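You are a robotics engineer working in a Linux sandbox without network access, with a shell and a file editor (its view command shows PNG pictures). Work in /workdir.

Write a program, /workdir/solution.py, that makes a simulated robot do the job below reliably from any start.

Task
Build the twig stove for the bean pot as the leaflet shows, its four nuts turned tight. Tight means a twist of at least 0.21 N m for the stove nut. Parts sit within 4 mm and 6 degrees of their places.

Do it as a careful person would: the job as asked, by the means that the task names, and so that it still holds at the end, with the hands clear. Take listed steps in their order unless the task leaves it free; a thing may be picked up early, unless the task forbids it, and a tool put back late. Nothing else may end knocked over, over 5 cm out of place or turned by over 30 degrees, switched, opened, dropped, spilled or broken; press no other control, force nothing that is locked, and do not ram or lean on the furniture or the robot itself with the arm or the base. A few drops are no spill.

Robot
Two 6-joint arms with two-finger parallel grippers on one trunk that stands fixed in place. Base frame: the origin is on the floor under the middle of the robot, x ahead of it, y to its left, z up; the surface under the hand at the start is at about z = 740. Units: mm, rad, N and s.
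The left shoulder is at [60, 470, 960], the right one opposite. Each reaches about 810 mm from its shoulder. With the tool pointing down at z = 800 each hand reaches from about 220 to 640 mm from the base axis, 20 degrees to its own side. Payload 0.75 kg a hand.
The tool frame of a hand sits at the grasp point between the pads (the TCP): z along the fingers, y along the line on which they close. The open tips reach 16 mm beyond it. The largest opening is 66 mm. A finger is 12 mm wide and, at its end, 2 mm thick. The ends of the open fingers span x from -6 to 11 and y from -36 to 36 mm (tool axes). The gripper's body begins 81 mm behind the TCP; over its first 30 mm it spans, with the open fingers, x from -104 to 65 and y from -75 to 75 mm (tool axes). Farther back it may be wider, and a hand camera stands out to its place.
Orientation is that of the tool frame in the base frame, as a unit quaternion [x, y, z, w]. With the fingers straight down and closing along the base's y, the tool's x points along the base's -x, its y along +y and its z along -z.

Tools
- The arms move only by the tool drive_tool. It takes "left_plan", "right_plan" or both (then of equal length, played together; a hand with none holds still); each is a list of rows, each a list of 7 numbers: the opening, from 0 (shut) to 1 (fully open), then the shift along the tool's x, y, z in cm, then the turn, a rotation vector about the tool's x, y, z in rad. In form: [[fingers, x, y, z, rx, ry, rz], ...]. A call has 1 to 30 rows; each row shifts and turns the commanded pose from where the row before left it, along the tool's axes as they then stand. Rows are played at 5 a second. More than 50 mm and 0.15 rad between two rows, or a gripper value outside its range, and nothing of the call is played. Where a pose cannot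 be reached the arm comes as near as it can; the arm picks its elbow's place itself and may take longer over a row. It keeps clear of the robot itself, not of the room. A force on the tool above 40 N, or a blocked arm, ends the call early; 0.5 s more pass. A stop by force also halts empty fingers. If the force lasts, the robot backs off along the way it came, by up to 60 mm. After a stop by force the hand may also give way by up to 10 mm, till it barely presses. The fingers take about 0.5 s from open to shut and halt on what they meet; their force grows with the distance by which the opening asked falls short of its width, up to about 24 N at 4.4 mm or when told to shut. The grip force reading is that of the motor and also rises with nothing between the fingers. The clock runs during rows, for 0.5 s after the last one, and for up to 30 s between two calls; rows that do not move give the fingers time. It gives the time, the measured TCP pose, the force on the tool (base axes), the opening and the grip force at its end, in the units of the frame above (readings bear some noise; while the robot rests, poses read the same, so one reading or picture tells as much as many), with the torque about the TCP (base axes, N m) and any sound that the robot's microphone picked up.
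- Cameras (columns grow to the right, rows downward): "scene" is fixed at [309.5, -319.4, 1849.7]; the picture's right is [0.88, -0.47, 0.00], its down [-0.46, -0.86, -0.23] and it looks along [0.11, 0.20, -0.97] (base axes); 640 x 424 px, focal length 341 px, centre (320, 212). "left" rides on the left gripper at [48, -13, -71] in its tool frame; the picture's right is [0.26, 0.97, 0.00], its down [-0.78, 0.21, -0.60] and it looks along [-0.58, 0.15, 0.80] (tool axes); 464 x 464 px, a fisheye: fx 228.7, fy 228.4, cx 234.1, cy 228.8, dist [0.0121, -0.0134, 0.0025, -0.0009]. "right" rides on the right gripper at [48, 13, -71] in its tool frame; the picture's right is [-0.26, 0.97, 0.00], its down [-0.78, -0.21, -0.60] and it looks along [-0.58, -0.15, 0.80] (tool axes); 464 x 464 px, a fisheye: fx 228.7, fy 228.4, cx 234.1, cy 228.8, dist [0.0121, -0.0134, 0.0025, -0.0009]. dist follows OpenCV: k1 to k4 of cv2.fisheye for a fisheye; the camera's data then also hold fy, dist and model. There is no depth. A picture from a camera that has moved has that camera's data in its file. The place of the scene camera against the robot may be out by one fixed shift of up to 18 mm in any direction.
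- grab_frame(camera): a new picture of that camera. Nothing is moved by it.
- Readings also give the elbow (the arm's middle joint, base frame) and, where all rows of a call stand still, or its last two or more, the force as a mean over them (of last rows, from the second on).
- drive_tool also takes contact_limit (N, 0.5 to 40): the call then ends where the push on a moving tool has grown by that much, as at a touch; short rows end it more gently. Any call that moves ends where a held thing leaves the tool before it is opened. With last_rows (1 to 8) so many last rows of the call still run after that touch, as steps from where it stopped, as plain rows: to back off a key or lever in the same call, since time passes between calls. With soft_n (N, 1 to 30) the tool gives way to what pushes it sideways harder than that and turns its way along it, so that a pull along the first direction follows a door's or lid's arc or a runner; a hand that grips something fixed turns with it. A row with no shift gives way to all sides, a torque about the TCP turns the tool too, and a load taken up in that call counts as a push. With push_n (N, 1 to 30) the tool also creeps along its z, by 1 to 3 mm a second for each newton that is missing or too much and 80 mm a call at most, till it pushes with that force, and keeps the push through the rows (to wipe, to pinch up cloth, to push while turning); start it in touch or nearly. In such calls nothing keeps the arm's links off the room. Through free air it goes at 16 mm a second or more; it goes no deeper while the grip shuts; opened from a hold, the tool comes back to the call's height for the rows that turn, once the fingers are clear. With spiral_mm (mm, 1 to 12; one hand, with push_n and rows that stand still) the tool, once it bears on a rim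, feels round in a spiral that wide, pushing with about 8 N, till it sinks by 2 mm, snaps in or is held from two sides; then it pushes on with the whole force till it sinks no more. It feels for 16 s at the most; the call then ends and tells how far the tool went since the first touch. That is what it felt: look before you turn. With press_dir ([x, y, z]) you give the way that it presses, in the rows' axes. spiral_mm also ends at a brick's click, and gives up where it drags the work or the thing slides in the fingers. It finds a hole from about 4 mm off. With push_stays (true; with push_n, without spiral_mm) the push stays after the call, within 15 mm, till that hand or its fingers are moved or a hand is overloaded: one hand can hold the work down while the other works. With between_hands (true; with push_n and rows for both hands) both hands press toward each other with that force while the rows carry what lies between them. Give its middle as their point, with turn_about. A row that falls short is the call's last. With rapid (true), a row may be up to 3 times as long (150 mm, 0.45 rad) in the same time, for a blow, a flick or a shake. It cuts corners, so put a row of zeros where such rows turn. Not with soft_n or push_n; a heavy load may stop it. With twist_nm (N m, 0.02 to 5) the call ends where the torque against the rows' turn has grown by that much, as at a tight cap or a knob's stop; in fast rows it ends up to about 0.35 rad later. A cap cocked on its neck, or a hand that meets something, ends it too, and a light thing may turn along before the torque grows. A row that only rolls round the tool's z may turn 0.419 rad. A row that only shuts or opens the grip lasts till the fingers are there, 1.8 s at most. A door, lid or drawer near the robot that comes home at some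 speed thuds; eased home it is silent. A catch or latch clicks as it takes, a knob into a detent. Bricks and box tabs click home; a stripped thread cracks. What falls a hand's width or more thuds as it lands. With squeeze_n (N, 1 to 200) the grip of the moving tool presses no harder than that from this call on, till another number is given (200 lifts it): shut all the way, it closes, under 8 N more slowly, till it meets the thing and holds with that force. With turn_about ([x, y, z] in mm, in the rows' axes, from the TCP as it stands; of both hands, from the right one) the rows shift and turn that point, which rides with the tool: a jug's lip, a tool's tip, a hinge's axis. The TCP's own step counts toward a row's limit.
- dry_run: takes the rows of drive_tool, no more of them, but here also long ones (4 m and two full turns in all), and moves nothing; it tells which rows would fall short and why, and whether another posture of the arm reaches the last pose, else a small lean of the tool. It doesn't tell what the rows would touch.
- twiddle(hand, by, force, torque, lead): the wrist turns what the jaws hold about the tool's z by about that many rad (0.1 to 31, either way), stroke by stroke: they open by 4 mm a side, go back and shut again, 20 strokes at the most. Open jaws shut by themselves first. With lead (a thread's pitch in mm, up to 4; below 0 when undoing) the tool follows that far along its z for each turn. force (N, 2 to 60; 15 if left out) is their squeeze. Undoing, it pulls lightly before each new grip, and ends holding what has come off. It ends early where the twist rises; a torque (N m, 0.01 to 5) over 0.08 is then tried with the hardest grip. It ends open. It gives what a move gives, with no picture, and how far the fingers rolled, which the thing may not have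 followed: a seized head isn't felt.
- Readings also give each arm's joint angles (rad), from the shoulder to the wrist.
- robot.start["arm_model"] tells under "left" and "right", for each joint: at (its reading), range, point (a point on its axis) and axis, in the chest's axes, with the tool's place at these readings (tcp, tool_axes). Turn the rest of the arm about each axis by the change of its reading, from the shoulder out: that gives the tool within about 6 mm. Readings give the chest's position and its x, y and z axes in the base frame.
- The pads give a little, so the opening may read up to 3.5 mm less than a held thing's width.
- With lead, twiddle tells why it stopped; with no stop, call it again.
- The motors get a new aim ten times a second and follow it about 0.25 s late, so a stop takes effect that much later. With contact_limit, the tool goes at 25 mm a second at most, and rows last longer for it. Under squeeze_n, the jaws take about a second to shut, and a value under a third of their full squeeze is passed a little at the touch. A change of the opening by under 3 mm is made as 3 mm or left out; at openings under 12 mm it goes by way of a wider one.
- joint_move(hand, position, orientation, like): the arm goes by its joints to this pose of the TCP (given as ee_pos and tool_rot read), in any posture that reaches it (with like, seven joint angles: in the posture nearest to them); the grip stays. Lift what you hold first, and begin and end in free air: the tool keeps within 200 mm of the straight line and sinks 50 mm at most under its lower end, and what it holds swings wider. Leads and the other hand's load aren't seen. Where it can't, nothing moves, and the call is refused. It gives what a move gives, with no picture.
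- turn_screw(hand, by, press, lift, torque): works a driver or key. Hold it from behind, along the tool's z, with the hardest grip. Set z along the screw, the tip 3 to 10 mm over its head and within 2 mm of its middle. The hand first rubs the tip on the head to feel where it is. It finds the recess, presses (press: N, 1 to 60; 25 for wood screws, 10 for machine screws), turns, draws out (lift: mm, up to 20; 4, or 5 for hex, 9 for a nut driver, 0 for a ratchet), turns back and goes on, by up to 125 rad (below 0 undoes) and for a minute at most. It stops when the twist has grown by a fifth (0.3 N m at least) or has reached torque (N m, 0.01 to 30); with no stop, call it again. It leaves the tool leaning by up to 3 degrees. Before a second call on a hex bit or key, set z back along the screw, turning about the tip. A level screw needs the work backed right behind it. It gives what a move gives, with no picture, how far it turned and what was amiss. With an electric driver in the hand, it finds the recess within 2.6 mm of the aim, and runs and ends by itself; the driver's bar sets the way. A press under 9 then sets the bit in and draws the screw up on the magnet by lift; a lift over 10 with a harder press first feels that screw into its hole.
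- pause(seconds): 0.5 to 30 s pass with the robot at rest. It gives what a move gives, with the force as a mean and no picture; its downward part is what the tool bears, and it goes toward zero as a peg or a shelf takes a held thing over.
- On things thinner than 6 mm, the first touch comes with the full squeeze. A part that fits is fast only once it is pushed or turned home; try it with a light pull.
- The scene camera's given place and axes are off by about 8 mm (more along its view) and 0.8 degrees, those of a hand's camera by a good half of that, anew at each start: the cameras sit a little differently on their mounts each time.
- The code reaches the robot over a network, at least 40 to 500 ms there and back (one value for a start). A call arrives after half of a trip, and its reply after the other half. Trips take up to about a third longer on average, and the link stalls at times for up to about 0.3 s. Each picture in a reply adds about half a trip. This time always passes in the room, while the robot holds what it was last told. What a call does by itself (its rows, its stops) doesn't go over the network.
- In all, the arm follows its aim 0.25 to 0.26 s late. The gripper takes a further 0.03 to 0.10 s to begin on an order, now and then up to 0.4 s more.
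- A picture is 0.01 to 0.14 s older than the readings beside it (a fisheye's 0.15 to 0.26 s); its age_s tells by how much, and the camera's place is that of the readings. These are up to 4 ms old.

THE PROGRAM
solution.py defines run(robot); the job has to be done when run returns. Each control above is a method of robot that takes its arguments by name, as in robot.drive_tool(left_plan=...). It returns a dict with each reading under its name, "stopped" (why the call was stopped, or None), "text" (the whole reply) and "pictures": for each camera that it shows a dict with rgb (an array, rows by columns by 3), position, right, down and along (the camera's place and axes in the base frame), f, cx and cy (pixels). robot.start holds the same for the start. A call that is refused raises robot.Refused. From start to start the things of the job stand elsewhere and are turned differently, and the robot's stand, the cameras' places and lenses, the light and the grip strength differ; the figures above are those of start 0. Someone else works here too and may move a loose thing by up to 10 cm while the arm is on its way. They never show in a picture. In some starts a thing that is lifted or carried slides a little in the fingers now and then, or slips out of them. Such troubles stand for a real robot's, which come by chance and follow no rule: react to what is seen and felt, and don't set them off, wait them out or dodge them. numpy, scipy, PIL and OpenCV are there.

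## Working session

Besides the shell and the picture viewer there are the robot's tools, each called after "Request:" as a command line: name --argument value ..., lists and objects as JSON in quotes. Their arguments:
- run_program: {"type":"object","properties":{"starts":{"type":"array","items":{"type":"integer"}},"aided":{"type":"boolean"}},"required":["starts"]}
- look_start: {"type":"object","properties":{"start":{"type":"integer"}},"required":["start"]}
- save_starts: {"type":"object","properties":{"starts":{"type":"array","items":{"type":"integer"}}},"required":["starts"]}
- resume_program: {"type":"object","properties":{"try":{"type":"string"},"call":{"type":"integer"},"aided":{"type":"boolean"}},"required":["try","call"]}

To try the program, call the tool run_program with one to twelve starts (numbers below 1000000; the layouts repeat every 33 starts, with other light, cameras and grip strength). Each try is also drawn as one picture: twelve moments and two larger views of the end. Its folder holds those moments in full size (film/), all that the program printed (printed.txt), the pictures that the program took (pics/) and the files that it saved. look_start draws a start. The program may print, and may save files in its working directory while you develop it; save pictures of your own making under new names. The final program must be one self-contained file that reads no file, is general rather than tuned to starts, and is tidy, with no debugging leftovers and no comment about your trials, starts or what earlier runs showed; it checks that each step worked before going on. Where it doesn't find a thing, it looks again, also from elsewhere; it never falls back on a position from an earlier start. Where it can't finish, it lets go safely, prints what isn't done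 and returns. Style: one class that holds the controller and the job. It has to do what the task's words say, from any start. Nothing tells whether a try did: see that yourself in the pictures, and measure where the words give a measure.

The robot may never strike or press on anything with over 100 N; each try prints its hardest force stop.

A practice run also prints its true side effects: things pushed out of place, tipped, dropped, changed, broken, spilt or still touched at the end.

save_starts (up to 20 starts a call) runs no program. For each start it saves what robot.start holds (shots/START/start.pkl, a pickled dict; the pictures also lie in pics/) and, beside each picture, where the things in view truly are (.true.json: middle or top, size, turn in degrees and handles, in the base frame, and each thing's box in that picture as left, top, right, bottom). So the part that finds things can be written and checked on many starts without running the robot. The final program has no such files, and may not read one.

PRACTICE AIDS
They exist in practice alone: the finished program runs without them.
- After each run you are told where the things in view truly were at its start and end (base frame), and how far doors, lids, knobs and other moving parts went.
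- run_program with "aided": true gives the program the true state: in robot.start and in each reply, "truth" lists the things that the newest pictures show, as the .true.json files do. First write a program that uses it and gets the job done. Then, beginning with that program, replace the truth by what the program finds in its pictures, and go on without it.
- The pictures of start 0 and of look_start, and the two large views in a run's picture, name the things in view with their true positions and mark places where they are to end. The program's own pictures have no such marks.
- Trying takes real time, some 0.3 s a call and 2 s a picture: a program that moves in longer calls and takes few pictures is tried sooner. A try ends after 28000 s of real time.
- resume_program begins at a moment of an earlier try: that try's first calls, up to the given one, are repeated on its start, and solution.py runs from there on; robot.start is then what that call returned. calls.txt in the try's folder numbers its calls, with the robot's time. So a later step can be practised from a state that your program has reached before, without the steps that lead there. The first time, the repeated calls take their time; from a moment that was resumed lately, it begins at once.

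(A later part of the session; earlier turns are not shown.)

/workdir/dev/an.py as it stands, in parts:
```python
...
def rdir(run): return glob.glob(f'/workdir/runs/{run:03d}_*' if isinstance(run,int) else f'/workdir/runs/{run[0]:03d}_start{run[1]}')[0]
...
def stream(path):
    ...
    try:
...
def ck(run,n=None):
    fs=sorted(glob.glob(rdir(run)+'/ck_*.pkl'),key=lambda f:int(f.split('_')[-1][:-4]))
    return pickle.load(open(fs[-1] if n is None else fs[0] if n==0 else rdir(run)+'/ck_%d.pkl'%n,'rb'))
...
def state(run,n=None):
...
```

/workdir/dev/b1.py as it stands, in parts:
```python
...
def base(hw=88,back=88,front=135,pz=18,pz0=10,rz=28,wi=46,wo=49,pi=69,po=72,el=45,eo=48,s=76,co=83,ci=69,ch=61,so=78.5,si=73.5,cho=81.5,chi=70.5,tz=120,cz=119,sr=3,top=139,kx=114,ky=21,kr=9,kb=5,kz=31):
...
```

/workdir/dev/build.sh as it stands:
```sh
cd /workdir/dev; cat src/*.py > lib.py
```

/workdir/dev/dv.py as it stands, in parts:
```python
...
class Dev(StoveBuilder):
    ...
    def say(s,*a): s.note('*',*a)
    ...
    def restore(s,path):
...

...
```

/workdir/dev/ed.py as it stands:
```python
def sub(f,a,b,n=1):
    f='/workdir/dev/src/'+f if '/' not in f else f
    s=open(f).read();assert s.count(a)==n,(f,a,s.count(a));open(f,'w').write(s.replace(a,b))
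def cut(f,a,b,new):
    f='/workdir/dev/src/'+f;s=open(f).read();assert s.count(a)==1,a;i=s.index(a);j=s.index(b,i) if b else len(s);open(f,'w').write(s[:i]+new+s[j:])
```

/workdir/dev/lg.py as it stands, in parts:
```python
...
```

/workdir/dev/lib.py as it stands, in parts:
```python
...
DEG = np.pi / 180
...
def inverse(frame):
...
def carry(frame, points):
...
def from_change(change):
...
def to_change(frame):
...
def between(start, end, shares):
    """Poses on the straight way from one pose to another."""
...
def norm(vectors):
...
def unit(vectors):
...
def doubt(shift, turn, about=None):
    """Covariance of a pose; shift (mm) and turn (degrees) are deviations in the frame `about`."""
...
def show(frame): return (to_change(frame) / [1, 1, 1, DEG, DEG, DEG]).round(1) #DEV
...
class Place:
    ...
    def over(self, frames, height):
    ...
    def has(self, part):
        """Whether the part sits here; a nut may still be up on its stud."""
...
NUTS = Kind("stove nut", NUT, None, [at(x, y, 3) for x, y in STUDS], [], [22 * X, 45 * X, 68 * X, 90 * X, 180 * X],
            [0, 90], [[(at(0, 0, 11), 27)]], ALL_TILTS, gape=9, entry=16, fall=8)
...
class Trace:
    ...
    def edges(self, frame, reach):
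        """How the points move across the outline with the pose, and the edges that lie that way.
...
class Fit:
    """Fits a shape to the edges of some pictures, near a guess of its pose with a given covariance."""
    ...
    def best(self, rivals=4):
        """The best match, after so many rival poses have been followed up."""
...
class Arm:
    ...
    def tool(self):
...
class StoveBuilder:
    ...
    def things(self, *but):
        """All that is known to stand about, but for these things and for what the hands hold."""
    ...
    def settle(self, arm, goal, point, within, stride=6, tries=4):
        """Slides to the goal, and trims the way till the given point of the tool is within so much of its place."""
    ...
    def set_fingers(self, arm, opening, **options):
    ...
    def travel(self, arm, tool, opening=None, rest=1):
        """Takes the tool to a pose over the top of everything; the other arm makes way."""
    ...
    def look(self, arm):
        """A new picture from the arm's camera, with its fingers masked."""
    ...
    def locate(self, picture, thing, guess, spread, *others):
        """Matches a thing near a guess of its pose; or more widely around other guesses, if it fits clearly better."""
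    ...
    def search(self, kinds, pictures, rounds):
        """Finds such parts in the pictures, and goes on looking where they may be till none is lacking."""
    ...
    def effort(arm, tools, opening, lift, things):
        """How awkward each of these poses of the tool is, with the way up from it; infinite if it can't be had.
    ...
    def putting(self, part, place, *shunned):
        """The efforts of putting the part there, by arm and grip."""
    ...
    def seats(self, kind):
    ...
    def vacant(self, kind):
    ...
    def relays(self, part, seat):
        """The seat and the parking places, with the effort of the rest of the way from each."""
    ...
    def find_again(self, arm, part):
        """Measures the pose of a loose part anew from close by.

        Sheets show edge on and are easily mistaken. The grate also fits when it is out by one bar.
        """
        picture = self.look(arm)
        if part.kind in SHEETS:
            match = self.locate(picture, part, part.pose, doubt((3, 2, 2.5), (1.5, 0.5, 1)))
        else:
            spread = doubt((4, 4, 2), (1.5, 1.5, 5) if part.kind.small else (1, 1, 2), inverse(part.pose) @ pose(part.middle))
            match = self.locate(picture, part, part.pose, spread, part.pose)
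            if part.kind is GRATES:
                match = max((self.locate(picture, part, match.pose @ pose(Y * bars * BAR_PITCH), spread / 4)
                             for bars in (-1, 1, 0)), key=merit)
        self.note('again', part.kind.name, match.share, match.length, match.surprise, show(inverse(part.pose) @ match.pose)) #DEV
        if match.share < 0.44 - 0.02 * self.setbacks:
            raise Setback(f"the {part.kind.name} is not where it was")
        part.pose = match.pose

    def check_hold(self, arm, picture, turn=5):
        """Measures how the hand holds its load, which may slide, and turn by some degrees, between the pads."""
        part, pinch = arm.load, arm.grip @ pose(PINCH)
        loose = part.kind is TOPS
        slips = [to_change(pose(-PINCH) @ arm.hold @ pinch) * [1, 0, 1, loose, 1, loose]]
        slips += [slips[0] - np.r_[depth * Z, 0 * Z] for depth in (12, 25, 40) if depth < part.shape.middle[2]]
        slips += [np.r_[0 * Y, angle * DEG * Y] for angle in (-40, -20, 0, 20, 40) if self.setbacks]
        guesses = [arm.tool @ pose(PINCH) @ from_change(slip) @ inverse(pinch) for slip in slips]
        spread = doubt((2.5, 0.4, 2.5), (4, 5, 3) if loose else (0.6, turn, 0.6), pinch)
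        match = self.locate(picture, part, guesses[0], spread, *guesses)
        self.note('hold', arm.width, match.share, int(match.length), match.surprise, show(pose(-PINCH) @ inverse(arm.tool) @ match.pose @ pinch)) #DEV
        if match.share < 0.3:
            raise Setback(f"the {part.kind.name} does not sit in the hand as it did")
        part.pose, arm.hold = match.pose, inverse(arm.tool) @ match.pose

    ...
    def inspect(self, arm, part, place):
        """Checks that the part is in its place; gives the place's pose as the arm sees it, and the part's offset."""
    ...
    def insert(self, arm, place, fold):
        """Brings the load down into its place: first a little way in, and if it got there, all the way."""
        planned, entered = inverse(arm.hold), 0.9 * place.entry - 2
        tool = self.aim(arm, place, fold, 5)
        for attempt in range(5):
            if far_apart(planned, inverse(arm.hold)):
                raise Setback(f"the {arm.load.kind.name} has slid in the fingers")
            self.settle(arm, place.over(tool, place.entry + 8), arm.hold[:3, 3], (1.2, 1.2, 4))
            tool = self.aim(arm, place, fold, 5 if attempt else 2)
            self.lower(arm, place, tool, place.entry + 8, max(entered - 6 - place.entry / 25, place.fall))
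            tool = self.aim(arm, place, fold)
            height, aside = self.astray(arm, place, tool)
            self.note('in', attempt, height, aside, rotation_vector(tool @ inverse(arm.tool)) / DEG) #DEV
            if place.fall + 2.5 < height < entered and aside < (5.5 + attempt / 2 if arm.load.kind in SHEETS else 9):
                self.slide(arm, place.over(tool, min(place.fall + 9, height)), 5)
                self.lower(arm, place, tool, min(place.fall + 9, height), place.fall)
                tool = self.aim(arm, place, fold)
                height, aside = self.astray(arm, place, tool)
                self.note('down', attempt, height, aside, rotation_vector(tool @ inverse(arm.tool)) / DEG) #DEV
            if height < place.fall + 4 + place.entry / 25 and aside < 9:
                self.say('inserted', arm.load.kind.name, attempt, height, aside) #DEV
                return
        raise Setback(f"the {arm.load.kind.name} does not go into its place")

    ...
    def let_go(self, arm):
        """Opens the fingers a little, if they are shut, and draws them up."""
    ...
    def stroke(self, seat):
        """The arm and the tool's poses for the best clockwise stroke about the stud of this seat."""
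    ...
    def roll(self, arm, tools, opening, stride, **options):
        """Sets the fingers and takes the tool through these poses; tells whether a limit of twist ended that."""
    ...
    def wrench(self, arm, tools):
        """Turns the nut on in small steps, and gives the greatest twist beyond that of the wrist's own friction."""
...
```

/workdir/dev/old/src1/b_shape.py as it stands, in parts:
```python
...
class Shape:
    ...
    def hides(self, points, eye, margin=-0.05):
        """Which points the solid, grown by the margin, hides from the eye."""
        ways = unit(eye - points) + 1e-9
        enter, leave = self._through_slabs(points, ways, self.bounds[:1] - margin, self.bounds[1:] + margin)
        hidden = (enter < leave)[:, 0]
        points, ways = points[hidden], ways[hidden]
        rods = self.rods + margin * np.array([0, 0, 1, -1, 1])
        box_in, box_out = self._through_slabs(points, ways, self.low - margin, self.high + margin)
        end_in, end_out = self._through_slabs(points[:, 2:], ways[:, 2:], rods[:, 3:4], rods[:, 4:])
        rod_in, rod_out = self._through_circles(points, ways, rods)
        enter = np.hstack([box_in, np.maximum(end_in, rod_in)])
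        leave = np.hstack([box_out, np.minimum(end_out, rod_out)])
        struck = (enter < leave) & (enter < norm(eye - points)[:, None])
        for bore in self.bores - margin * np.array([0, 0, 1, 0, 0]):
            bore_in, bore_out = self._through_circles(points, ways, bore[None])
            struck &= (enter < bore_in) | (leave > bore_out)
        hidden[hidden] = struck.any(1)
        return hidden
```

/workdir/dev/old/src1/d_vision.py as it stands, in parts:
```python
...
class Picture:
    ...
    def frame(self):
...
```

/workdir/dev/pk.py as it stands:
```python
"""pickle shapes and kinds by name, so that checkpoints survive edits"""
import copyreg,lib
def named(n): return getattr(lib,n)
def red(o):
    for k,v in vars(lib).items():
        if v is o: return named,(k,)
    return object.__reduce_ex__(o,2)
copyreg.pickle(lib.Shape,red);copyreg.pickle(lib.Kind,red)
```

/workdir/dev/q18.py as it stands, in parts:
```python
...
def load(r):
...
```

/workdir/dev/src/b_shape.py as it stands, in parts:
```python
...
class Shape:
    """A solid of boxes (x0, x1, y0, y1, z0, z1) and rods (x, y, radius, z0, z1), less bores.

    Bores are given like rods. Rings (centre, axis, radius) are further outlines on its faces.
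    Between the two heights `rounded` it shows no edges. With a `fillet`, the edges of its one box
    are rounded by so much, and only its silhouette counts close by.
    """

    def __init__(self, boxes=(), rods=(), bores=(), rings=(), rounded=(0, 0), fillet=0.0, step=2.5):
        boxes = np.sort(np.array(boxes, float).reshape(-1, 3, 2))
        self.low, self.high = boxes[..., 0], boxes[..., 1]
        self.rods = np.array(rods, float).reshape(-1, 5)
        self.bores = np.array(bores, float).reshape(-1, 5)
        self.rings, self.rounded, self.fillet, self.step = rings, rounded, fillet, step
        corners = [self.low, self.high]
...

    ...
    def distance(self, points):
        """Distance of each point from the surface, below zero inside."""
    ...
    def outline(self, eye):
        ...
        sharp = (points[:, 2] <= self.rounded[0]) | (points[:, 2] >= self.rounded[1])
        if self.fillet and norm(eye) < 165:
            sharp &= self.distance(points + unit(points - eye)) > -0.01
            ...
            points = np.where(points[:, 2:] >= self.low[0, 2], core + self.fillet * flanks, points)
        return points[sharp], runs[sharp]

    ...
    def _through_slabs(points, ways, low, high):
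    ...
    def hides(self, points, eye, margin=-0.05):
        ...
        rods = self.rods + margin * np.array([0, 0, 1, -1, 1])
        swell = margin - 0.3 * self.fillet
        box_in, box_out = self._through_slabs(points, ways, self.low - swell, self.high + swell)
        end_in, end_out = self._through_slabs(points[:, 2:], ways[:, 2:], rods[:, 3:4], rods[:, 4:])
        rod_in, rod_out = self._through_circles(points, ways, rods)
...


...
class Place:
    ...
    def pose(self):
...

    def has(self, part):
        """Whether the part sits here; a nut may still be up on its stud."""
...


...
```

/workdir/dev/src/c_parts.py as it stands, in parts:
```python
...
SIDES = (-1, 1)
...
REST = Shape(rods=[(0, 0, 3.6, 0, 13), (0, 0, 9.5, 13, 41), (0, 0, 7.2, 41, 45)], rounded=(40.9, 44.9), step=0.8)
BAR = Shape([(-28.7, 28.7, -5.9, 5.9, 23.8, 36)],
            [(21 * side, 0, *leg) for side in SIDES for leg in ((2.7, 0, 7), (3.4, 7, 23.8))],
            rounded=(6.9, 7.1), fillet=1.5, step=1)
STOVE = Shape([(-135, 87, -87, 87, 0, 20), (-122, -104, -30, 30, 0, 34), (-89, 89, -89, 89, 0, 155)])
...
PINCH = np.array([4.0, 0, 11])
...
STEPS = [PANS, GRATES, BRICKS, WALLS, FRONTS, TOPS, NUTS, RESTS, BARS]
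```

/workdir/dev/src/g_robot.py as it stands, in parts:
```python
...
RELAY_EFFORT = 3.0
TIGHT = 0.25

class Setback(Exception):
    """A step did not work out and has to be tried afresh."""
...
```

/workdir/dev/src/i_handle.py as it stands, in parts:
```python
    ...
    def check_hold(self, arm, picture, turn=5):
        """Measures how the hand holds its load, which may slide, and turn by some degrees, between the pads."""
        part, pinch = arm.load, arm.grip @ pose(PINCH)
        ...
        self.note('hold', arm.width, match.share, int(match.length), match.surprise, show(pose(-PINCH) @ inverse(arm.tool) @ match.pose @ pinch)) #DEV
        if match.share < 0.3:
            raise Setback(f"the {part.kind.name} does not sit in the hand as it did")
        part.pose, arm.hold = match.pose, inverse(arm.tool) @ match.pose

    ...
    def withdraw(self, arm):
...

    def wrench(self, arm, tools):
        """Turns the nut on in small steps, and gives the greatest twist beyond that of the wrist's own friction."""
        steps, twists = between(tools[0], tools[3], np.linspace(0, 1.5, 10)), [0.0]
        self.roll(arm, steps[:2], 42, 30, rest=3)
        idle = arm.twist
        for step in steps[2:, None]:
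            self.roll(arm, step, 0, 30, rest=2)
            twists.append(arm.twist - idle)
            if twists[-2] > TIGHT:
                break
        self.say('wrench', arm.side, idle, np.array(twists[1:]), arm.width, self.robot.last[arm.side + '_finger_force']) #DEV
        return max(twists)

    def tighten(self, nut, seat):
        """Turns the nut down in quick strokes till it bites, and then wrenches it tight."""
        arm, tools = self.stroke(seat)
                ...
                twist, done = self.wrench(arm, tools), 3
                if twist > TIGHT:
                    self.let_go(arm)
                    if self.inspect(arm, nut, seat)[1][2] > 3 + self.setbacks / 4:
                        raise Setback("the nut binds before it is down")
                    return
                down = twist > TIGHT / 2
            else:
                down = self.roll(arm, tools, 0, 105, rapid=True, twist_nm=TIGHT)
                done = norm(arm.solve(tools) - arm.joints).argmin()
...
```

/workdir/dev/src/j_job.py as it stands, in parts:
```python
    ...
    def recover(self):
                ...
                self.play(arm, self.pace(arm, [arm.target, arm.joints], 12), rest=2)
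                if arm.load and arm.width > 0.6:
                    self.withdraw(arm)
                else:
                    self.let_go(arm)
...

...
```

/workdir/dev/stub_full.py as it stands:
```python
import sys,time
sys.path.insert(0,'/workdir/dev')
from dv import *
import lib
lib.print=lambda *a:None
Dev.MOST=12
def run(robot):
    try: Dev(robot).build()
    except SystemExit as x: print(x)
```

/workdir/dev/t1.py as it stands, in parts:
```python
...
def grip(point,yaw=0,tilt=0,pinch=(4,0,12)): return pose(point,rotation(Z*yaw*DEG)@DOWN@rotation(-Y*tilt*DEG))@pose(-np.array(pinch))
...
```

View /workdir/view/a.png

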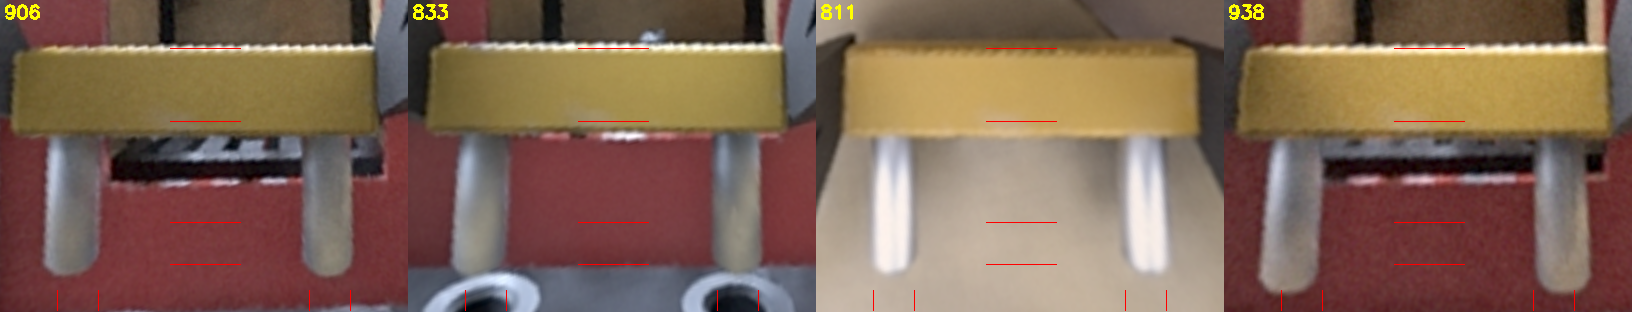

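```bash
cd /workdir/dev; cat > /tmp/e.py <<'E'
from ed import sub, cut
f='b_shape.py'
sub(f,'''    Between the two heights `rounded` it shows no edges. With a `fillet`, the edges of its one box
    are rounded by so much, and only its silhouette counts close by.''','''    Between the two heights `rounded` it shows no edges; if `chamfered`, only its silhouette counts close by.''')
sub(f,'fillet=0.0, step','chamfered=False, step')
sub(f,'self.rings, self.rounded, self.fillet, self.step = rings, rounded, fillet, step','self.rings, self.rounded, self.chamfered, self.step = rings, rounded, chamfered, step')
cut(f,'        if self.fillet and norm','        return points[sharp]','''        if self.chamfered and norm(eye) < 165:
            sharp &= self.distance(points + unit(points - eye)) > -0.01
''')
sub(f,'''        swell = margin - 0.3 * self.fillet
        box_in, box_out = self._through_slabs(points, ways, self.low - swell, self.high + swell)
''','''        box_in, box_out = self._through_slabs(points, ways, self.low - margin, self.high + margin)
''')
sub('c_parts.py','''BAR = Shape([(-28.7, 28.7, -5.9, 5.9, 23.8, 36)],
            [(21 * side, 0, *leg) for side in SIDES for leg in ((2.7, 0, 7), (3.4, 7, 23.8))],
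            rounded=(6.9, 7.1), fillet=1.5, step=1)''','''BAR = Shape([(-28.9, 28.9, -6, 6, 23.7, 36)],
            [(21 * side, 0, *leg) for side in SIDES for leg in ((2.9, 0.3, 4), (3.4, 4, 23.7))],
            rounded=(3.9, 4.1), chamfered=True, step=1)''')
E
python - < /tmp/e.py && sh build.sh; cat > q33.py <<'E'
from q31 import *
from multiprocessing import Pool
def track(a):
    (r,name,g,w,L),gain=a;sh=next(k for k in STEPS if k.name==name).shape;pinch=g@pose(PINCH);hold=inverse(g);o=[]
    for i,(n,_,_) in enumerate(L[:6]):
        p=look(r,n);slip=to_change(pose(-PINCH)@hold@pinch)*[1,0,1,0,1,0];guess=p.arm.tool@pose(PINCH)@from_change(slip)@inverse(pinch)
        m=Fit([p],sh,guess,doubt((2.5,.4,2.5),(.6,5 if i<2 else 2,.6),pinch),[]).best()
        t=Fit([p],sh,guess,doubt((.5,.4,.5) if i else (1.2,.4,1.2),(.6,.7 if i else 1.5,.6),pinch),[]).best()
        if m.share<t.share+gain: m=t
        hold=inverse(p.arm.tool)@m.pose;o.append(np.r_[show(pose(-PINCH)@hold@pinch)[[0,2,4]],m.share,m is t])
    return np.array(o)
if __name__=='__main__':
    S=[s for s in pickle.load(open('/tmp/bars.pkl','rb')) if len(s[4])>2 and s[3]>50]
    A=[Pool(2).map(track,[(s,g) for s in S]) for g in (-1,.06)]
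    for s,a,b in zip(S,*A): print(s[0],' | '.join(' '.join('%.0f,%.0f,%.0f%s'%(*x[:3],'*'*(not x[4])*k) for x in v) for k,v in enumerate((a,b))))
E
python q33.py
```

```text
(50, 34) 1,0,2 2,-2,-1 3,-2,-6 1,1,-6 | 1,0,2 2,-2,-0 2,-2,-1 2,-0,2
(50, 35) 1,-2,-8 -1,1,-10 0,-2,-6 0,-2,-7 1,-3,-6 | 1,-2,-8* 0,-2,-7 0,-2,-7 0,-2,-7 0,-2,-6
(50, 44) 0,-3,4 1,-4,2 -0,-4,7 -2,2,15 -0,-1,14 | 0,-3,4 1,-4,2 -0,-4,5 -0,-3,6 -1,-3,6
(52, 42) -0,0,-1 -0,-0,-2 -0,0,-2 1,-2,-2 -1,3,-2 | -1,0,-1 -0,0,-2 -0,0,-2 0,-1,-2 1,-2,-2
(52, 43) -0,-1,-5 1,-2,-5 1,-2,-5 1,-3,-8 1,-3,-4 | 0,-2,-4 1,-2,-4 1,-2,-5 1,-3,-6 1,-3,-5
(53, 67) -0,-1,1 -0,-0,2 -2,3,1 -0,-1,3 | -0,-1,1 -0,-1,1 -0,-0,1 0,-1,2
(53, 67) 2,-4,-7 1,-4,-1 1,-4,-1 1,-4,-1 1,-4,-1 1,-4,-1 | 1,-4,-6 1,-5,-4 1,-5,-3 1,-5,-2 1,-5,-2 1,-5,-1
(53, 70) 0,-4,13 1,-3,18 1,-3,18 0,-2,18 1,-3,18 1,-3,18 | 0,-4,13* 1,-3,17 1,-3,18 0,-3,18 1,-3,18 1,-3,18
(53, 70) 0,-0,2 -2,3,-6 1,5,-5 3,2,-6 4,0,-6 | -0,1,1 -2,3,-6* 1,5,-5* 2,4,-7 3,2,-8
(53, 70) 0,-3,-1 1,-5,-4 1,-6,-4 2,-6,-4 2,-6,-4 2,-6,-6 | -0,-3,-1 1,-5,-4* 1,-5,-4 1,-6,-4 2,-6,-4 2,-6,-5
(53, 72) 1,-1,-2 1,-1,-1 1,-1,0 1,-2,2 1,-2,4 | 1,-1,-2 1,-1,-1 1,-1,-0 1,-2,1 1,-2,1
(53, 88) -0,0,0 1,-2,0 1,-2,-0 0,-1,0 0,-1,-3 | -0,0,0 0,-2,0 1,-2,-0 0,-1,-0 0,-1,-1
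(53, 90) -0,-2,-2 1,-4,-0 1,-4,-2 1,-4,0 | -0,-2,-2 0,-3,-2 1,-4,-2 1,-4,-0
(53, 94) -1,0,-3 -2,3,3 -4,6,2 -2,4,1 -2,2,1 | -1,1,-2 -1,1,-2 -1,1,-2 -1,1,-2 -1,0,-1
```

```bash
cd /workdir/dev; cat > /tmp/e.py <<'E'
from ed import sub, cut
f='i_handle.py'
sub(f,'''        match = self.locate(picture, part, guesses[0], spread, *guesses)
''','''        match = self.locate(picture, part, guesses[0], spread, *guesses)
        if part.kind.small:
            unmoved = self.locate(picture, part, part.pose, spread / 16)
            match = unmoved if unmoved.share > match.share - 0.05 else match
''')
sub(f,'0.44 - 0.02 * self.setbacks','0.46 - 0.01 * self.setbacks')
sub(f,'if height < place.fall + 4 + place.entry / 25 and aside < 9:','if height < place.fall + (4 + place.entry / 25 if place.entry else 11) and aside < 9:')
E
python - < /tmp/e.py && sh build.sh; grep -h "CHECKPOINT nut on" /workdir/runs/053_start88/log.txt
grep -h wrench /workdir/runs/05[0-3]*/log.txt | awk '{print int($NF/2+.5)*2}' | sort -n | uniq -c | tr '\n' ' '
cat > /workdir/solution.py <<'E'
import sys,time
sys.path.insert(0,'/workdir/dev')
from dv import *
import lib
def run(robot):
    b=Dev(robot); b.restore('053_start88/ck_597.pkl')
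    nut=b.in_work;seat=next(s for s in b.seats(NUTS) if s.has(nut));arm=b.right
    def yaw(t):
        b.look(arm);c=[x for x in b.robot.truth if 'nut' in x['name'] and norm(np.subtract(x['centre'],seat.pose[:3,3]))<20]
        b.say('YAW',t,[(x['yaw'],x['centre'][2]) for x in c],len(b.robot.truth))
    G=NUTS.grips
    def way(lo,hi):
        NUTS.grips=G[(G[:,2,2]<-np.cos(hi*DEG))&(G[:,2,2]>=-np.cos(lo*DEG)-1e-6)];arms=b.arms;b.arms=[arm];_,tools=b.stroke(seat);b.arms=arms;NUTS.grips=G
        b.travel(arm,seat.over(tools[0],25),42);frame,off=b.inspect(arm,nut,seat)
        tools=frame@pose(off*[1,1,0])@inverse(seat.pose)@tools;b.settle(arm,tools[0],PINCH,(2,2,2));return tools
    tools=way(0,5);b.set_fingers(arm,42,squeeze_n=6)
    for i in range(12):
        b.roll(arm,tools,0,105,rapid=True);b.roll(arm,tools[::-1],42,125,rapid=True)
        if i>7: yaw('soft %d'%i)
    lib.TIGHT=9
    def test(tools,fs,t):
        for f in fs:
            b.set_fingers(arm,42,squeeze_n=f);b.wrench(arm,tools);b.roll(arm,tools[3::-1],42,125,rapid=True);yaw('%s %d'%(t,f))
    test(tools,(8,12),'vertical');b.let_go(arm)
    tools=way(35,45);test(tools,(15,20,20),'tilted');b.let_go(arm)
    tools=way(0,5);test(tools,(15,18,21,25,200),'vertical');b.let_go(arm)
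E
```

```text
[538 1070] CHECKPOINT nut on
[597 1229] CHECKPOINT nut on
[653 1386] CHECKPOINT nut on
[740 1622] CHECKPOINT nut on
      5 20       5 22      46 26       3 30      36 32      52 34 
```

Request:
resume_program --try "053_start88" --call 597 --aided true

```text
start 88: the program ran to its end; ended at 1682 s after 167 calls; force stops 2, the hardest at 40 N; side effects: none; picture: runs/054_start88/film.png
truly, at the start (base frame, mm): stove base middle [462.0, -169.0, 821.0], turned -88.0 degrees; ash pan middle [514.0, -2.0, 763.0], turned -88.0 degrees; fire grate middle [278.0, -130.0, 762.0], turned -163.0 degrees; fire brick middle [511.0, -298.0, 795.0], turned 2.0 degrees; fire brick middle [512.0, -346.0, 795.0], turned 2.0 degrees; fire brick middle [514.0, -394.0, 795.0], turned 2.0 degrees; stove wall middle [516.0, -561.0, 801.0], turned 2.0 degrees; stove wall middle [514.0, -521.0, 801.0], turned 2.0 degrees; stove wall middle [513.0, -481.0, 801.0], turned 2.0 degrees; stove front middle [511.0, -441.0, 801.0], turned 2.0 degrees; stove top middle [473.0, 159.0, 771.0], turned -88.0 degrees; pot rest middle [315.0, -266.0, 774.0], turned 156.0 degrees; pot rest middle [301.0, -534.0, 774.0], turned 150.0 degrees; pot rest middle [604.0, -303.0, 762.0], turned -15.0 degrees; pot rest middle [302.0, -335.0, 774.0], turned -81.0 degrees; twig bar middle [305.0, -433.0, 770.0], turned -124.0 degrees
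truly, at the end (base frame, mm): stove base middle [407.0, -68.0, 821.0], turned -125.0 degrees; ash pan middle [425.0, -81.0, 783.0], turned -125.0 degrees; fire grate middle [426.0, -82.0, 801.0], turned 56.0 degrees; fire brick middle [461.0, -33.0, 815.0], turned -35.0 degrees; fire brick middle [474.0, -116.0, 815.0], turned 55.0 degrees; stove wall middle [469.0, -20.0, 821.0], turned 145.0 degrees; stove wall middle [487.0, -125.0, 821.0], turned 55.0 degrees; stove wall middle [384.0, -143.0, 821.0], turned 145.0 degrees; stove front middle [364.0, -39.0, 821.0], turned 55.0 degrees; stove top middle [427.0, -83.0, 881.0], turned -35.0 degrees; pot rest middle [315.0, -265.0, 774.0], turned 156.0 degrees; pot rest middle [300.0, -533.0, 774.0], turned 150.0 degrees; pot rest middle [604.0, -303.0, 762.0], turned -15.0 degrees; pot rest middle [302.0, -334.0, 774.0], turned -81.0 degrees; twig bar middle [305.0, -432.0, 770.0], turned -124.0 degrees; stove nut middle [408.0, 23.0, 882.0], turned 8.0 degrees
```

```bash
grep -h "YAW\|wrench\|stroke " /workdir/runs/054*/log.txt | cut -d' ' -f4- | cut -c1-110
```

```text
stroke 0.55 right 29 0.15
YAW soft 8 [] 16
YAW soft 9 [] 16
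YAW soft 10 [] 16
YAW soft 11 [] 16
wrench right 0.03 [ 0.09 -0.01 -0.08 -0.09  0.1   0.09  0.09  0.04] 27.6 9.2
YAW vertical 8 [] 16
wrench right 0.01 [ 0.13  0.06 -0.02  0.    0.13  0.17  0.16  0.08] 27.4 13.2
YAW vertical 12 [] 16
stroke 2.93 right 10 39.91
wrench right 0.16 [0.09 0.12 0.05 0.05 0.17 0.16 0.16 0.11] 26.9 15.6
YAW tilted 15 [] 16
wrench right 0.1 [0.27 0.22 0.08 0.08 0.24 0.27 0.24 0.27] 26.6 20.3
YAW tilted 20 [] 16
wrench right 0.17 [0.1  0.19 0.02 0.11 0.01 0.21 0.31 0.21] 26.6 21.3
YAW tilted 20 [] 16
stroke 0.55 right 29 0.15
wrench right -0.01 [0.21 0.18 0.12 0.14 0.08 0.17 0.31 0.25] 26.9 16.6
YAW vertical 15 [] 16
wrench right 0.02 [ 0.17  0.13  0.08  0.05 -0.07  0.05  0.28  0.22] 26.6 17.6
YAW vertical 18 [] 16
wrench right 0.01 [0.24 0.16 0.15 0.09 0.   0.   0.25 0.24] 26.6 19.1
YAW vertical 21 [] 16
wrench right -0.01 [0.36 0.29 0.21 0.16 0.08 0.   0.27 0.42] 26.4 22.7
YAW vertical 25 [] 16
wrench right 0.0 [0.52 0.42 0.34 0.25 0.14 0.1  0.08 0.33] 25.9 33.1
YAW vertical 200 [] 16
```

```bash
cd /workdir/dev; cp stub_full.py /workdir/solution.py; cat > /tmp/e.py <<'E'
from ed import sub, cut
f='i_handle.py'
cut(f,'    def wrench(self','    def tighten(self','''    def wrench(self, arm, tools):
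        """Turns on in small steps, till the fingers have slipped over a corner of the nut if that is fast.

        Gives the greatest twist beyond that of the wrist's own friction.
        """
        steps, twists = between(tools[0], tools[3], np.linspace(0, 1.5, 10)), []
        self.roll(arm, steps[:2], 42, 30, rest=3)
        idle = max(arm.twist, 0)
        for step in steps[2:, None]:
            self.roll(arm, step, 0, 30, rest=2)
            twists.append(arm.twist - idle)
        self.say('wrench', arm.side, idle, np.array(twists), arm.width, self.robot.last[arm.side + '_finger_force']) #DEV
        return max(twists)

''')
sub(f,'''                if twist > TIGHT:
''','''                if twist > TIGHT + 0.04 - 0.02 * min(self.setbacks, 6):
''')
sub(f,'''                        raise Setback("the nut binds before it is down")
''','''                        raise Setback("the nut binds before it is down")
                    if twist < TIGHT:
                        print(f"Not sure to be tight: the fingers slip on a nut at {twist:.2f} N m.")
''')
sub(f,'down = twist > TIGHT / 2','down = twist > 0.6 * TIGHT')
sub(f,'twist_nm=TIGHT','twist_nm=TIGHT + 0.04')
sub('g_robot.py','TIGHT = 0.25','TIGHT = 0.21')
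E
python - < /tmp/e.py && sh build.sh; cat > l.sh <<'E'
python lg.py "$@" | grep -v "settle\|lower" | sed 's/wide [^|]*| //g; s/TEXT[^|]*| //g; s/TEXT stops so.*//; s/stopped in row//; s/ on the tool passed.*//' | cut -c1-${W:-190}
E
W=170 sh l.sh 53:67 312 345; echo; W=170 sh l.sh 53:70 352 372
```

```text
316 hold 2.6 0.78 556 2.2 [ 0.7 -0.6 3.8 -0.1 -0.2 -0.2] | drift 0.59 1320.56 2.17 [ 1.8 -2.9 -1.5 -0.6 -0.2 -0.1] | in 0 79.67 3.78 [-0.71 0.07 -0.47]
317 r16 [504  -9 873] w2.6 F[2 2 0] 
323 r29 [503 -10 862] w2.6 F[18 18 -8] rubbed [ 1.16 -1.42 -3.62] [17.7 17.5 -8. ]
324 hold 2.6 0.0 0 0.0 [ 0.7 -0. 3.8 -0. -0.2 -0. ] | SETBACK the stove wall does not sit in the hand as it did
325 r3 [504 -10 862] w2.6 F[ 2  2 -1] 
326 r9 [504 -11 870] w2.6 F[-2 -1 -2] SETBACK  9 (right hand): the force
327 r3 [505 -11 870] w2.6 F[-1  0 -2] 
328 r9 [505 -12 878] w2.6 F[ 12  12 -15] 
329 r0 [505 -12 882] w2.6 F[ 18  15 -16] 
330 r30 [510 -15 906] w2.6 F[5 3 3] SETBACK  5 (right hand): the force
331 r3 [510 -15 906] w2.6 F[4 4 3] 
332 r9 [512 -17 934] w2.6 F[ 6  4 -9] 
333 r0 [512 -17 936] w2.6 F[10  8 -7] 
334 r28 [512 -24 947] w2.6 F[ 5  2 -1] SETBACK  6 (right hand): the force
335 r3 [513 -24 947] w2.6 F[4 2 0] 
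336 r9 [502 -31 979] w2.6 F[10  7 -4] 
337 r0 [503 -32 979] w2.6 F[14  9 -2] 
338 r18 [ 347 -467  961] w2.6 F[ 8  0 -3] 
339 l16 [392  50 999] w65.6 F[-8  9 -4] 
340 drift 0.82 1058.67 4.2 [-0. -1.1 -0.9 0.3 0.2 -0. ]
341 l17 [319 -15 981] w65.6 F[0 1 2] 
342 drift 0.7 1378.37 4.36 [ 0.9 0.5 -1.1 0.1 0.4 0.1] | * base 0.56 4566.96 [ 0.1 -2.5 -0.6 -0.2 0.1 -0.7] | put 2.08
343 l16 [361 452 964] w65.6 F[ 8 -1  1] 
344 r25 [508 -14 966] w2.6 F[2 1 1] CHECKPOINT hover | joints [ 0.62 0.81 0.8 0.66 1.18 -1.18]
345 hold 2.6 0.78 568 16.42 [ -0.1 -0.8 5.2 -0.1 -16.3 0.3] | drift 0.58 1111.72 1.23 [ 1.3 -1.6 -1.3 -0.4 -0.2 -0.2]

352 r1 [ 296 -102  872] w13.5 F[-2 -4  1] 
353 r9 [ 296 -100  914] w13.5 F[ 0  1 -4] 
354 drift 0.62 1829.41 2.18 [-1.1 1.9 1.5 0.3 0.3 -0. ] | * seated stove front 0.72 1.61 [ 1.2 0.3 1.4 -0.1 -0.2 0.1] | CHECKPOINT fitted stove front | * move stove top 1
355 r16 [ 355 -454  961] w13.5 F[6 0 0] 
356 l15 [481 209 803] w21.4 F[-1  0  3] 
357 again stove top 0.75 1933.34 0.97 [-0.7 -1.3 1.8 0. -0.1 -0.1]
363 l1 [477 206 782] w3.3 F[-4  1 -1] SETBACK  1 (left hand): the force
364 l3 [477 206 782] w3.3 F[-3  1  0] 
365 l1 [477 206 782] w14.2 F[-7  2  1] 
366 l9 [483 206 826] w14.2 F[ 0  0 -5] 
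367 l0 [481 204 826] w14.2 F[ 9 -5 -2] 
368 l10 [387 241 978] w66.0 F[ 7 -6  1] 
369 drift 0.91 540.0 1.42 [-1.6 -0.6 0.6 -0.1 -0.1 -0.1]
370 l22 [469 330 956] w66.0 F[-9  0 -2] 
371 drift 0.78 1486.62 0.75 [ 1.2 0.9 -1.3 0.1 -0.2 -0. ] | * found stove top 0.72 2830.1 [-2.3 0.6 -1.1 0.3 -0.2 86.7] | in seat 0.0 0.0 0.0 | * move stove top 1.39 left
372 l16 [399 232 807] w21.1 F[ 2 -1  4] 
```

```bash
cd /workdir/dev; python lg.py 53:70 358 363 | sed 's/TEXT[^|]*|//' | cut -c1-200;  python lg.py 53:67 318 322 | sed 's/TEXT[^|]*|//' | cut -c1-100; python v.py 53:67 316 324 -324
```

```text
358 l5 [481 209 797] w21.4 F[0 1 3]  settle [-0.2 -1.6 4.78]
359 l1 [480 208 797] w21.4 F[ 2 -1 -4]  settle [0.63 0.01 5.18]
360 l1 [482 208 804] w21.4 F[-1  0 -5]  settle [-1.09 -0.48 -2.46]
361 l7 [482 207 785] w21.4 F[ 3 -1  3]  settle [-1.36 0.31 -3.16]
362 l1 [480 208 782] w21.4 F[ 3 -1  2]  settle [ 0.12 -0.22 -0.64]
363 l1 [477 206 782] w3.3 F[-4  1 -1]  SETBACK stopped in row 1 (left hand): the force on the tool passed its limit at 60 N (the readings are from after the stop); the commanded pose is now the measur
318 r1 [505  -9 871] w2.6 F[2 2 2] lower 9 [ 0.9 -2.87 -11.14] [2.3 1.9 1.5]
319 r1 [504  -8 869] w2.6 F[1 3 1] lower 6 [ 1.19 -3.35 -9.26] [1.3 2.8 0.8]
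320 r1 [504  -8 867] w2.6 F[1 4 2] lower 3 [ 1.28 -3.82 -8.03] [0.9 3.5 1.7]
321 r1 [504  -8 865] w2.6 F[6 8 3] lower 0 [ 0.95 -4. -5.98] [5.8 7.9 2.6]
322 r1 [504  -8 864] w2.6 F[6 8 2] lower -3 [ 0.97 -4.15 -4.82] [6.1 7.8 2.4]
```

View /workdir/view/a.png

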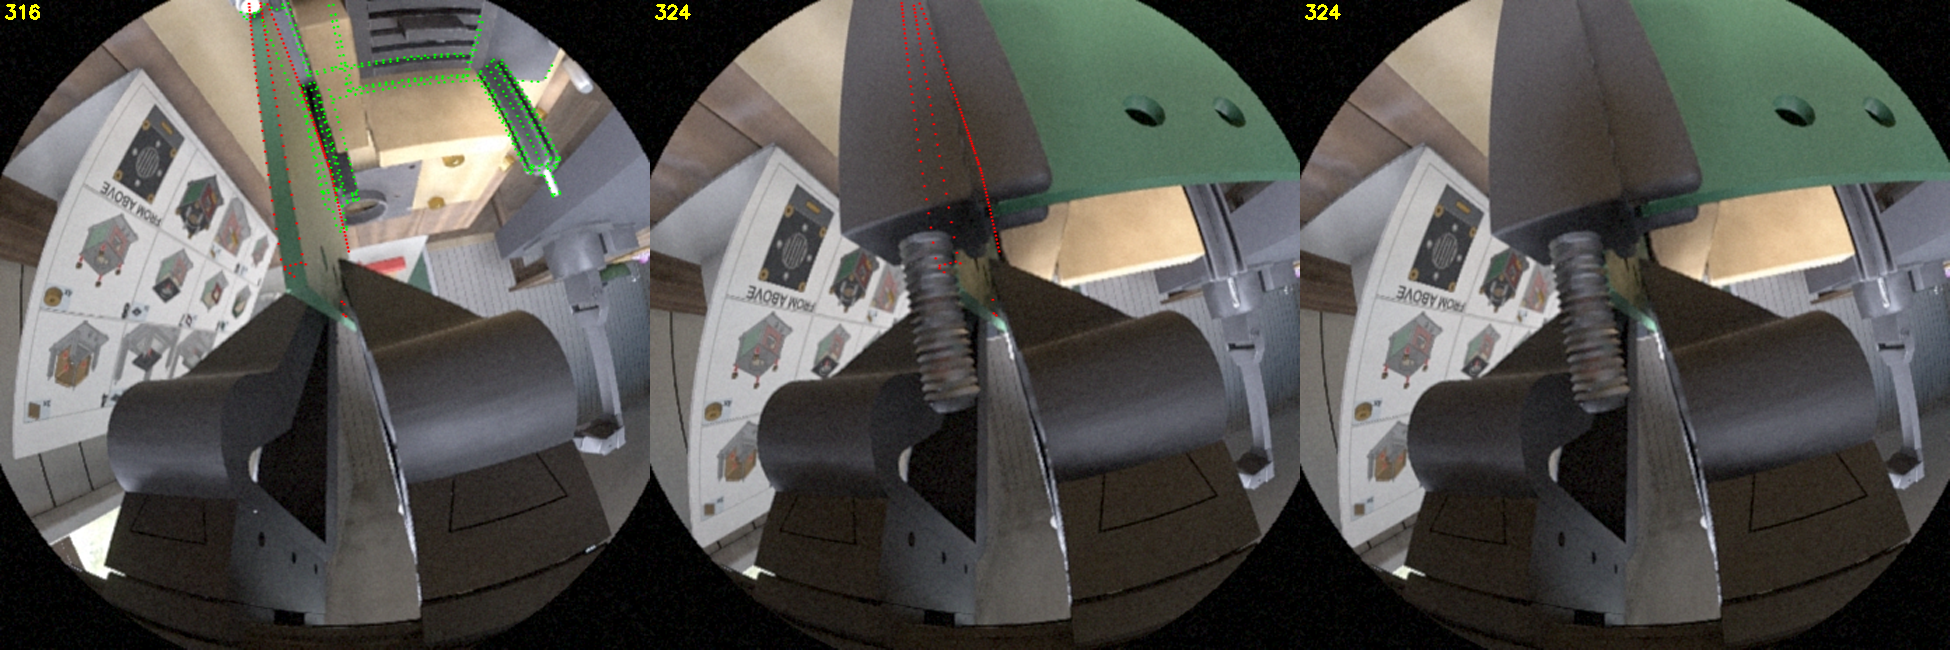

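```bash
cd /workdir/dev; cat > /tmp/e.py <<'E'
from ed import sub, cut
f='i_handle.py'
sub(f,'''        if match.share < 0.3:
            raise Setback(f"the {part.kind.name} does not sit in the hand as it did")
''','''        if match.length < 100:
            return
        if match.share < 0.3:
            raise Setback(f"the {part.kind.name} does not sit in the hand as it did")
''')
sub(f,'''        """Measures how the hand holds its load, which may slide, and turn by some degrees, between the pads."""''',
'''        """Measures how the hand holds its load, unless it is hidden; it may slide and turn (degrees) between the pads."""''')
sub('b_shape.py','''    def has(self, part):''','''    def guides(self, part):
        """Whether the part is so far in that it would slide home."""
        offset = carry(inverse(self.pose), part.pose[:3, 3])
        return norm(offset[:2]) < 7 and offset[2] < self.entry / 2

    def has(self, part):''')
sub('j_job.py','''                if arm.load and arm.width > 0.6:
                    self.withdraw(arm)
''','''                seats = self.seats(self.step) if arm.load and arm.load.kind is self.step else []
                if arm.load and arm.width > 0.6 and not any(seat.guides(arm.load) for seat in seats):
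                    self.withdraw(arm)
''')
E
python - < /tmp/e.py && sh build.sh; cat > q34.py <<'E'
"""hard force stops"""
from an import *
import re
for d in sorted(glob.glob('/workdir/runs/0[4-9]*')):
    if int(d.split('/')[-1][:3])<int(sys.argv[1]) or not os.path.exists(d+'/log.txt'): continue
    m=None;R=None;o=[]
    for l in open(d+'/log.txt'):
        if '* move' in l: m=l.split()[5]
        if '* haul' in l: m='haul'
        if '* stroke' in l: m='tighten'
        x=re.search(r'^\[(\d+).*SETBACK.*row (\d+).*limit at (\d+) N',l)
        if x and int(x[3])>int(sys.argv[2]):
            R=R or {n:kw for n,k,kw,rep in stream(d+'/replies.pkl')};kw=R[int(x[1])];pl=kw.get('left_plan') or kw.get('right_plan')
            o.append('%s %s %sN row %s/%d %s'%(x[1],m,x[3],x[2],len(pl),'SHUT' if 'squeeze_n' in kw else ''))
    if o: print(d[-11:],' | '.join(o))
E
python q34.py 44 47; W=170 sh l.sh 53:94 420 560 | grep "move\|insert\|seated\|again\|SETB\|found" | sed 's/.*| \* inserted/* inserted/; s/drift[^|]*| //'
```

```text
046_start34 62 bar 59N row 1/1 
051_start55 768 wall 52N row 17/21 
053_start70 363 top 60N row 1/1 SHUT
* inserted stove wal
441 * seated stove wall 0.84 1.66 [ 1. -0.5 1.1 -0.4 0. -0. ] | * move stove wall 4.59 left 6
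444 again stove wall 0.84 660.93 7.03 [ 0.5 -1.6 5.9 -0.4 0.4 -0.2]
* inserted stove wall 
475 * seated stove wall 0.85 2.21 [ 0.5 -0.8 1.9 -0.3 0.1 0. ] | * move stove wall 4.59 left 6
477 again stove wall 0.83 655.96 7.08 [-0.1 -1.5 6.1 -0.3 0.3 -0.2]
* inserted stove wall 
511 * seated stove wall 0.83 3.27 [-0.4 0.1 2.4 -0.4 0.1 0. ] | * move stove wall 4.59 left 6
513 again stove wall 0.84 732.62 8.09 [ 0.4 -0.7 6.7 -0.4 0.4 -0.2]
* inserted stove w
547 * seated stove wall 0.84 5.35 [ 0.2 -0.1 3.4 -0.2 0.1 0. ] | SETBACK the stove wall gets no nearer to its plac
560 * found stove wall 0.82 803.09 [ 1.4 1.1 2.7 -0.3 0.1 -0. ] | in seat 0.0 0.0 0.0 | * move stove wall 4.53 left
```

```bash
cd /workdir/dev; grep -h "\* move\|fitted\|SETB\| put \|haul" /workdir/runs/053_start94/log.txt | awk '{n=substr($1,2)+0} n>=330 && n<670 || /haul/' | cut -d' ' -f1,3- | tr '\n' '|' | sed 's/stove //g'; cat > /tmp/e.py <<'E'
from an import *
r=(53,94);cks=sorted(int(f.split('_')[-1][:-4]) for f in glob.glob(rdir(r)+'/ck_*.pkl'))
print()
for c in [k for k in cks if 400<k<520]:
    b=state(r,c);a=next((a for a in b.arms if a.load),None)
    for q in b.parts: q.kind=next(k for k in STEPS if k.name==q.kind.name)
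    b.step=WALLS
    if not a: print(c,show(b.base.pose));continue
    part=a.load;seat=b.vacant(WALLS);P=b.relays(part,seat[0]);print(c,a.side,part.pose[:3,3].round(),'seats',[s.pose[:3,3].round() for s in seat],'grip tilt',np.degrees(np.arcsin(a.grip[0,2])).round(),a.grip[:3,3].round(),'slip',show(a.hold@a.grip))
    if c<470:
      for p in P:
        e=b.effort(a,p.over(p.pose,p.fall)@WALLS.folds@inverse(a.hold),13,p.entry+10-p.fall,b.things()).min();n=b.effort(a,p.over(p.pose,p.fall)@WALLS.folds@a.grip,13,p.entry+10-p.fall,b.things()).min()
        print('   ',p.pose[:3,3].round(),'onward %.1f hold %.1f grip %.1f'%(p.onward,e,n),b.putting(part,p).min(1))
E
python - < /tmp/e.py
```

```text
[38 * haul [-89.  16.   0.] 5.07 0 [-113.   21.   28.] [489.6  37.4  -0.3]|[334 CHECKPOINT fitted wall|[334 * move wall 5.52 right 6|[343 put 5.44|[367 * move wall 1.74 left 1|[375 put 2.19|[402 CHECKPOINT fitted wall|[402 * move wall 8.36 right 6|[413 put 8.21|[441 * move wall 4.59 left 6|[450 put 8.24|[475 * move wall 4.59 left 6|[484 put 8.22|[511 * move wall 4.59 left 6|[520 put 8.24|[547 SETBACK the wall gets no nearer to its place|[560 * move wall 4.53 left 6|[569 put 6.24|[603 CHECKPOINT fitted wall|[603 * move front 0.55 right 1|[613 put 0.27|[640 CHECKPOINT fitted front|[640 * move top 0.83 left 1|[648 put 0.27|
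402 [489.7  40.5 750.9   0.2   0.1  -0.1]
415 right [418.  37. 870.] seats [array([565.,  40., 771.])] grip tilt 24.0 [-8.  0. 97.] slip [ 0.5 -0.2  1.   0.2  0.7  0.1]
    [565.  40. 771.] onward 0.0 hold inf grip inf [3.03  inf]
    [ 583. -295.  752.] onward 11.3 hold 0.2 grip 0.2 [inf  0.]
    [ 581. -335.  753.] onward 11.3 hold 0.2 grip 0.2 [inf  0.]
    [ 580. -375.  753.] onward 11.6 hold 0.5 grip 0.5 [inf  0.]
    [565.  40. 771.] onward 9.1 hold inf grip inf [3.03  inf]
    [415.  41. 771.] onward 7.7 hold 0.5 grip 0.5 [0.04 0.27]
451 left [414.  42. 879.] seats [array([565.,  40., 771.])] grip tilt -48.0 [11.  0. 93.] slip [-4.7  0.4  1.9  0.2  5.1 -0.5]
    [565.  40. 771.] onward 0.0 hold 15.1 grip 3.2 [3.03  inf]
    [ 583. -295.  752.] onward 11.3 hold inf grip inf [inf  0.]
    [ 581. -335.  753.] onward 11.3 hold inf grip inf [inf  0.]
    [ 580. -375.  753.] onward 11.6 hold inf grip inf [inf  0.]
    [565.  40. 771.] onward 9.1 hold 15.1 grip 3.2 [3.03  inf]
    [415.  41. 771.] onward 7.7 hold 0.5 grip 1.5 [0.04 0.27]
485 left [413.  42. 880.] seats [array([565.,  40., 771.])] grip tilt -48.0 [11.  0. 93.] slip [-5.8  0.4  2.7  0.1  5.8 -0.6]
```

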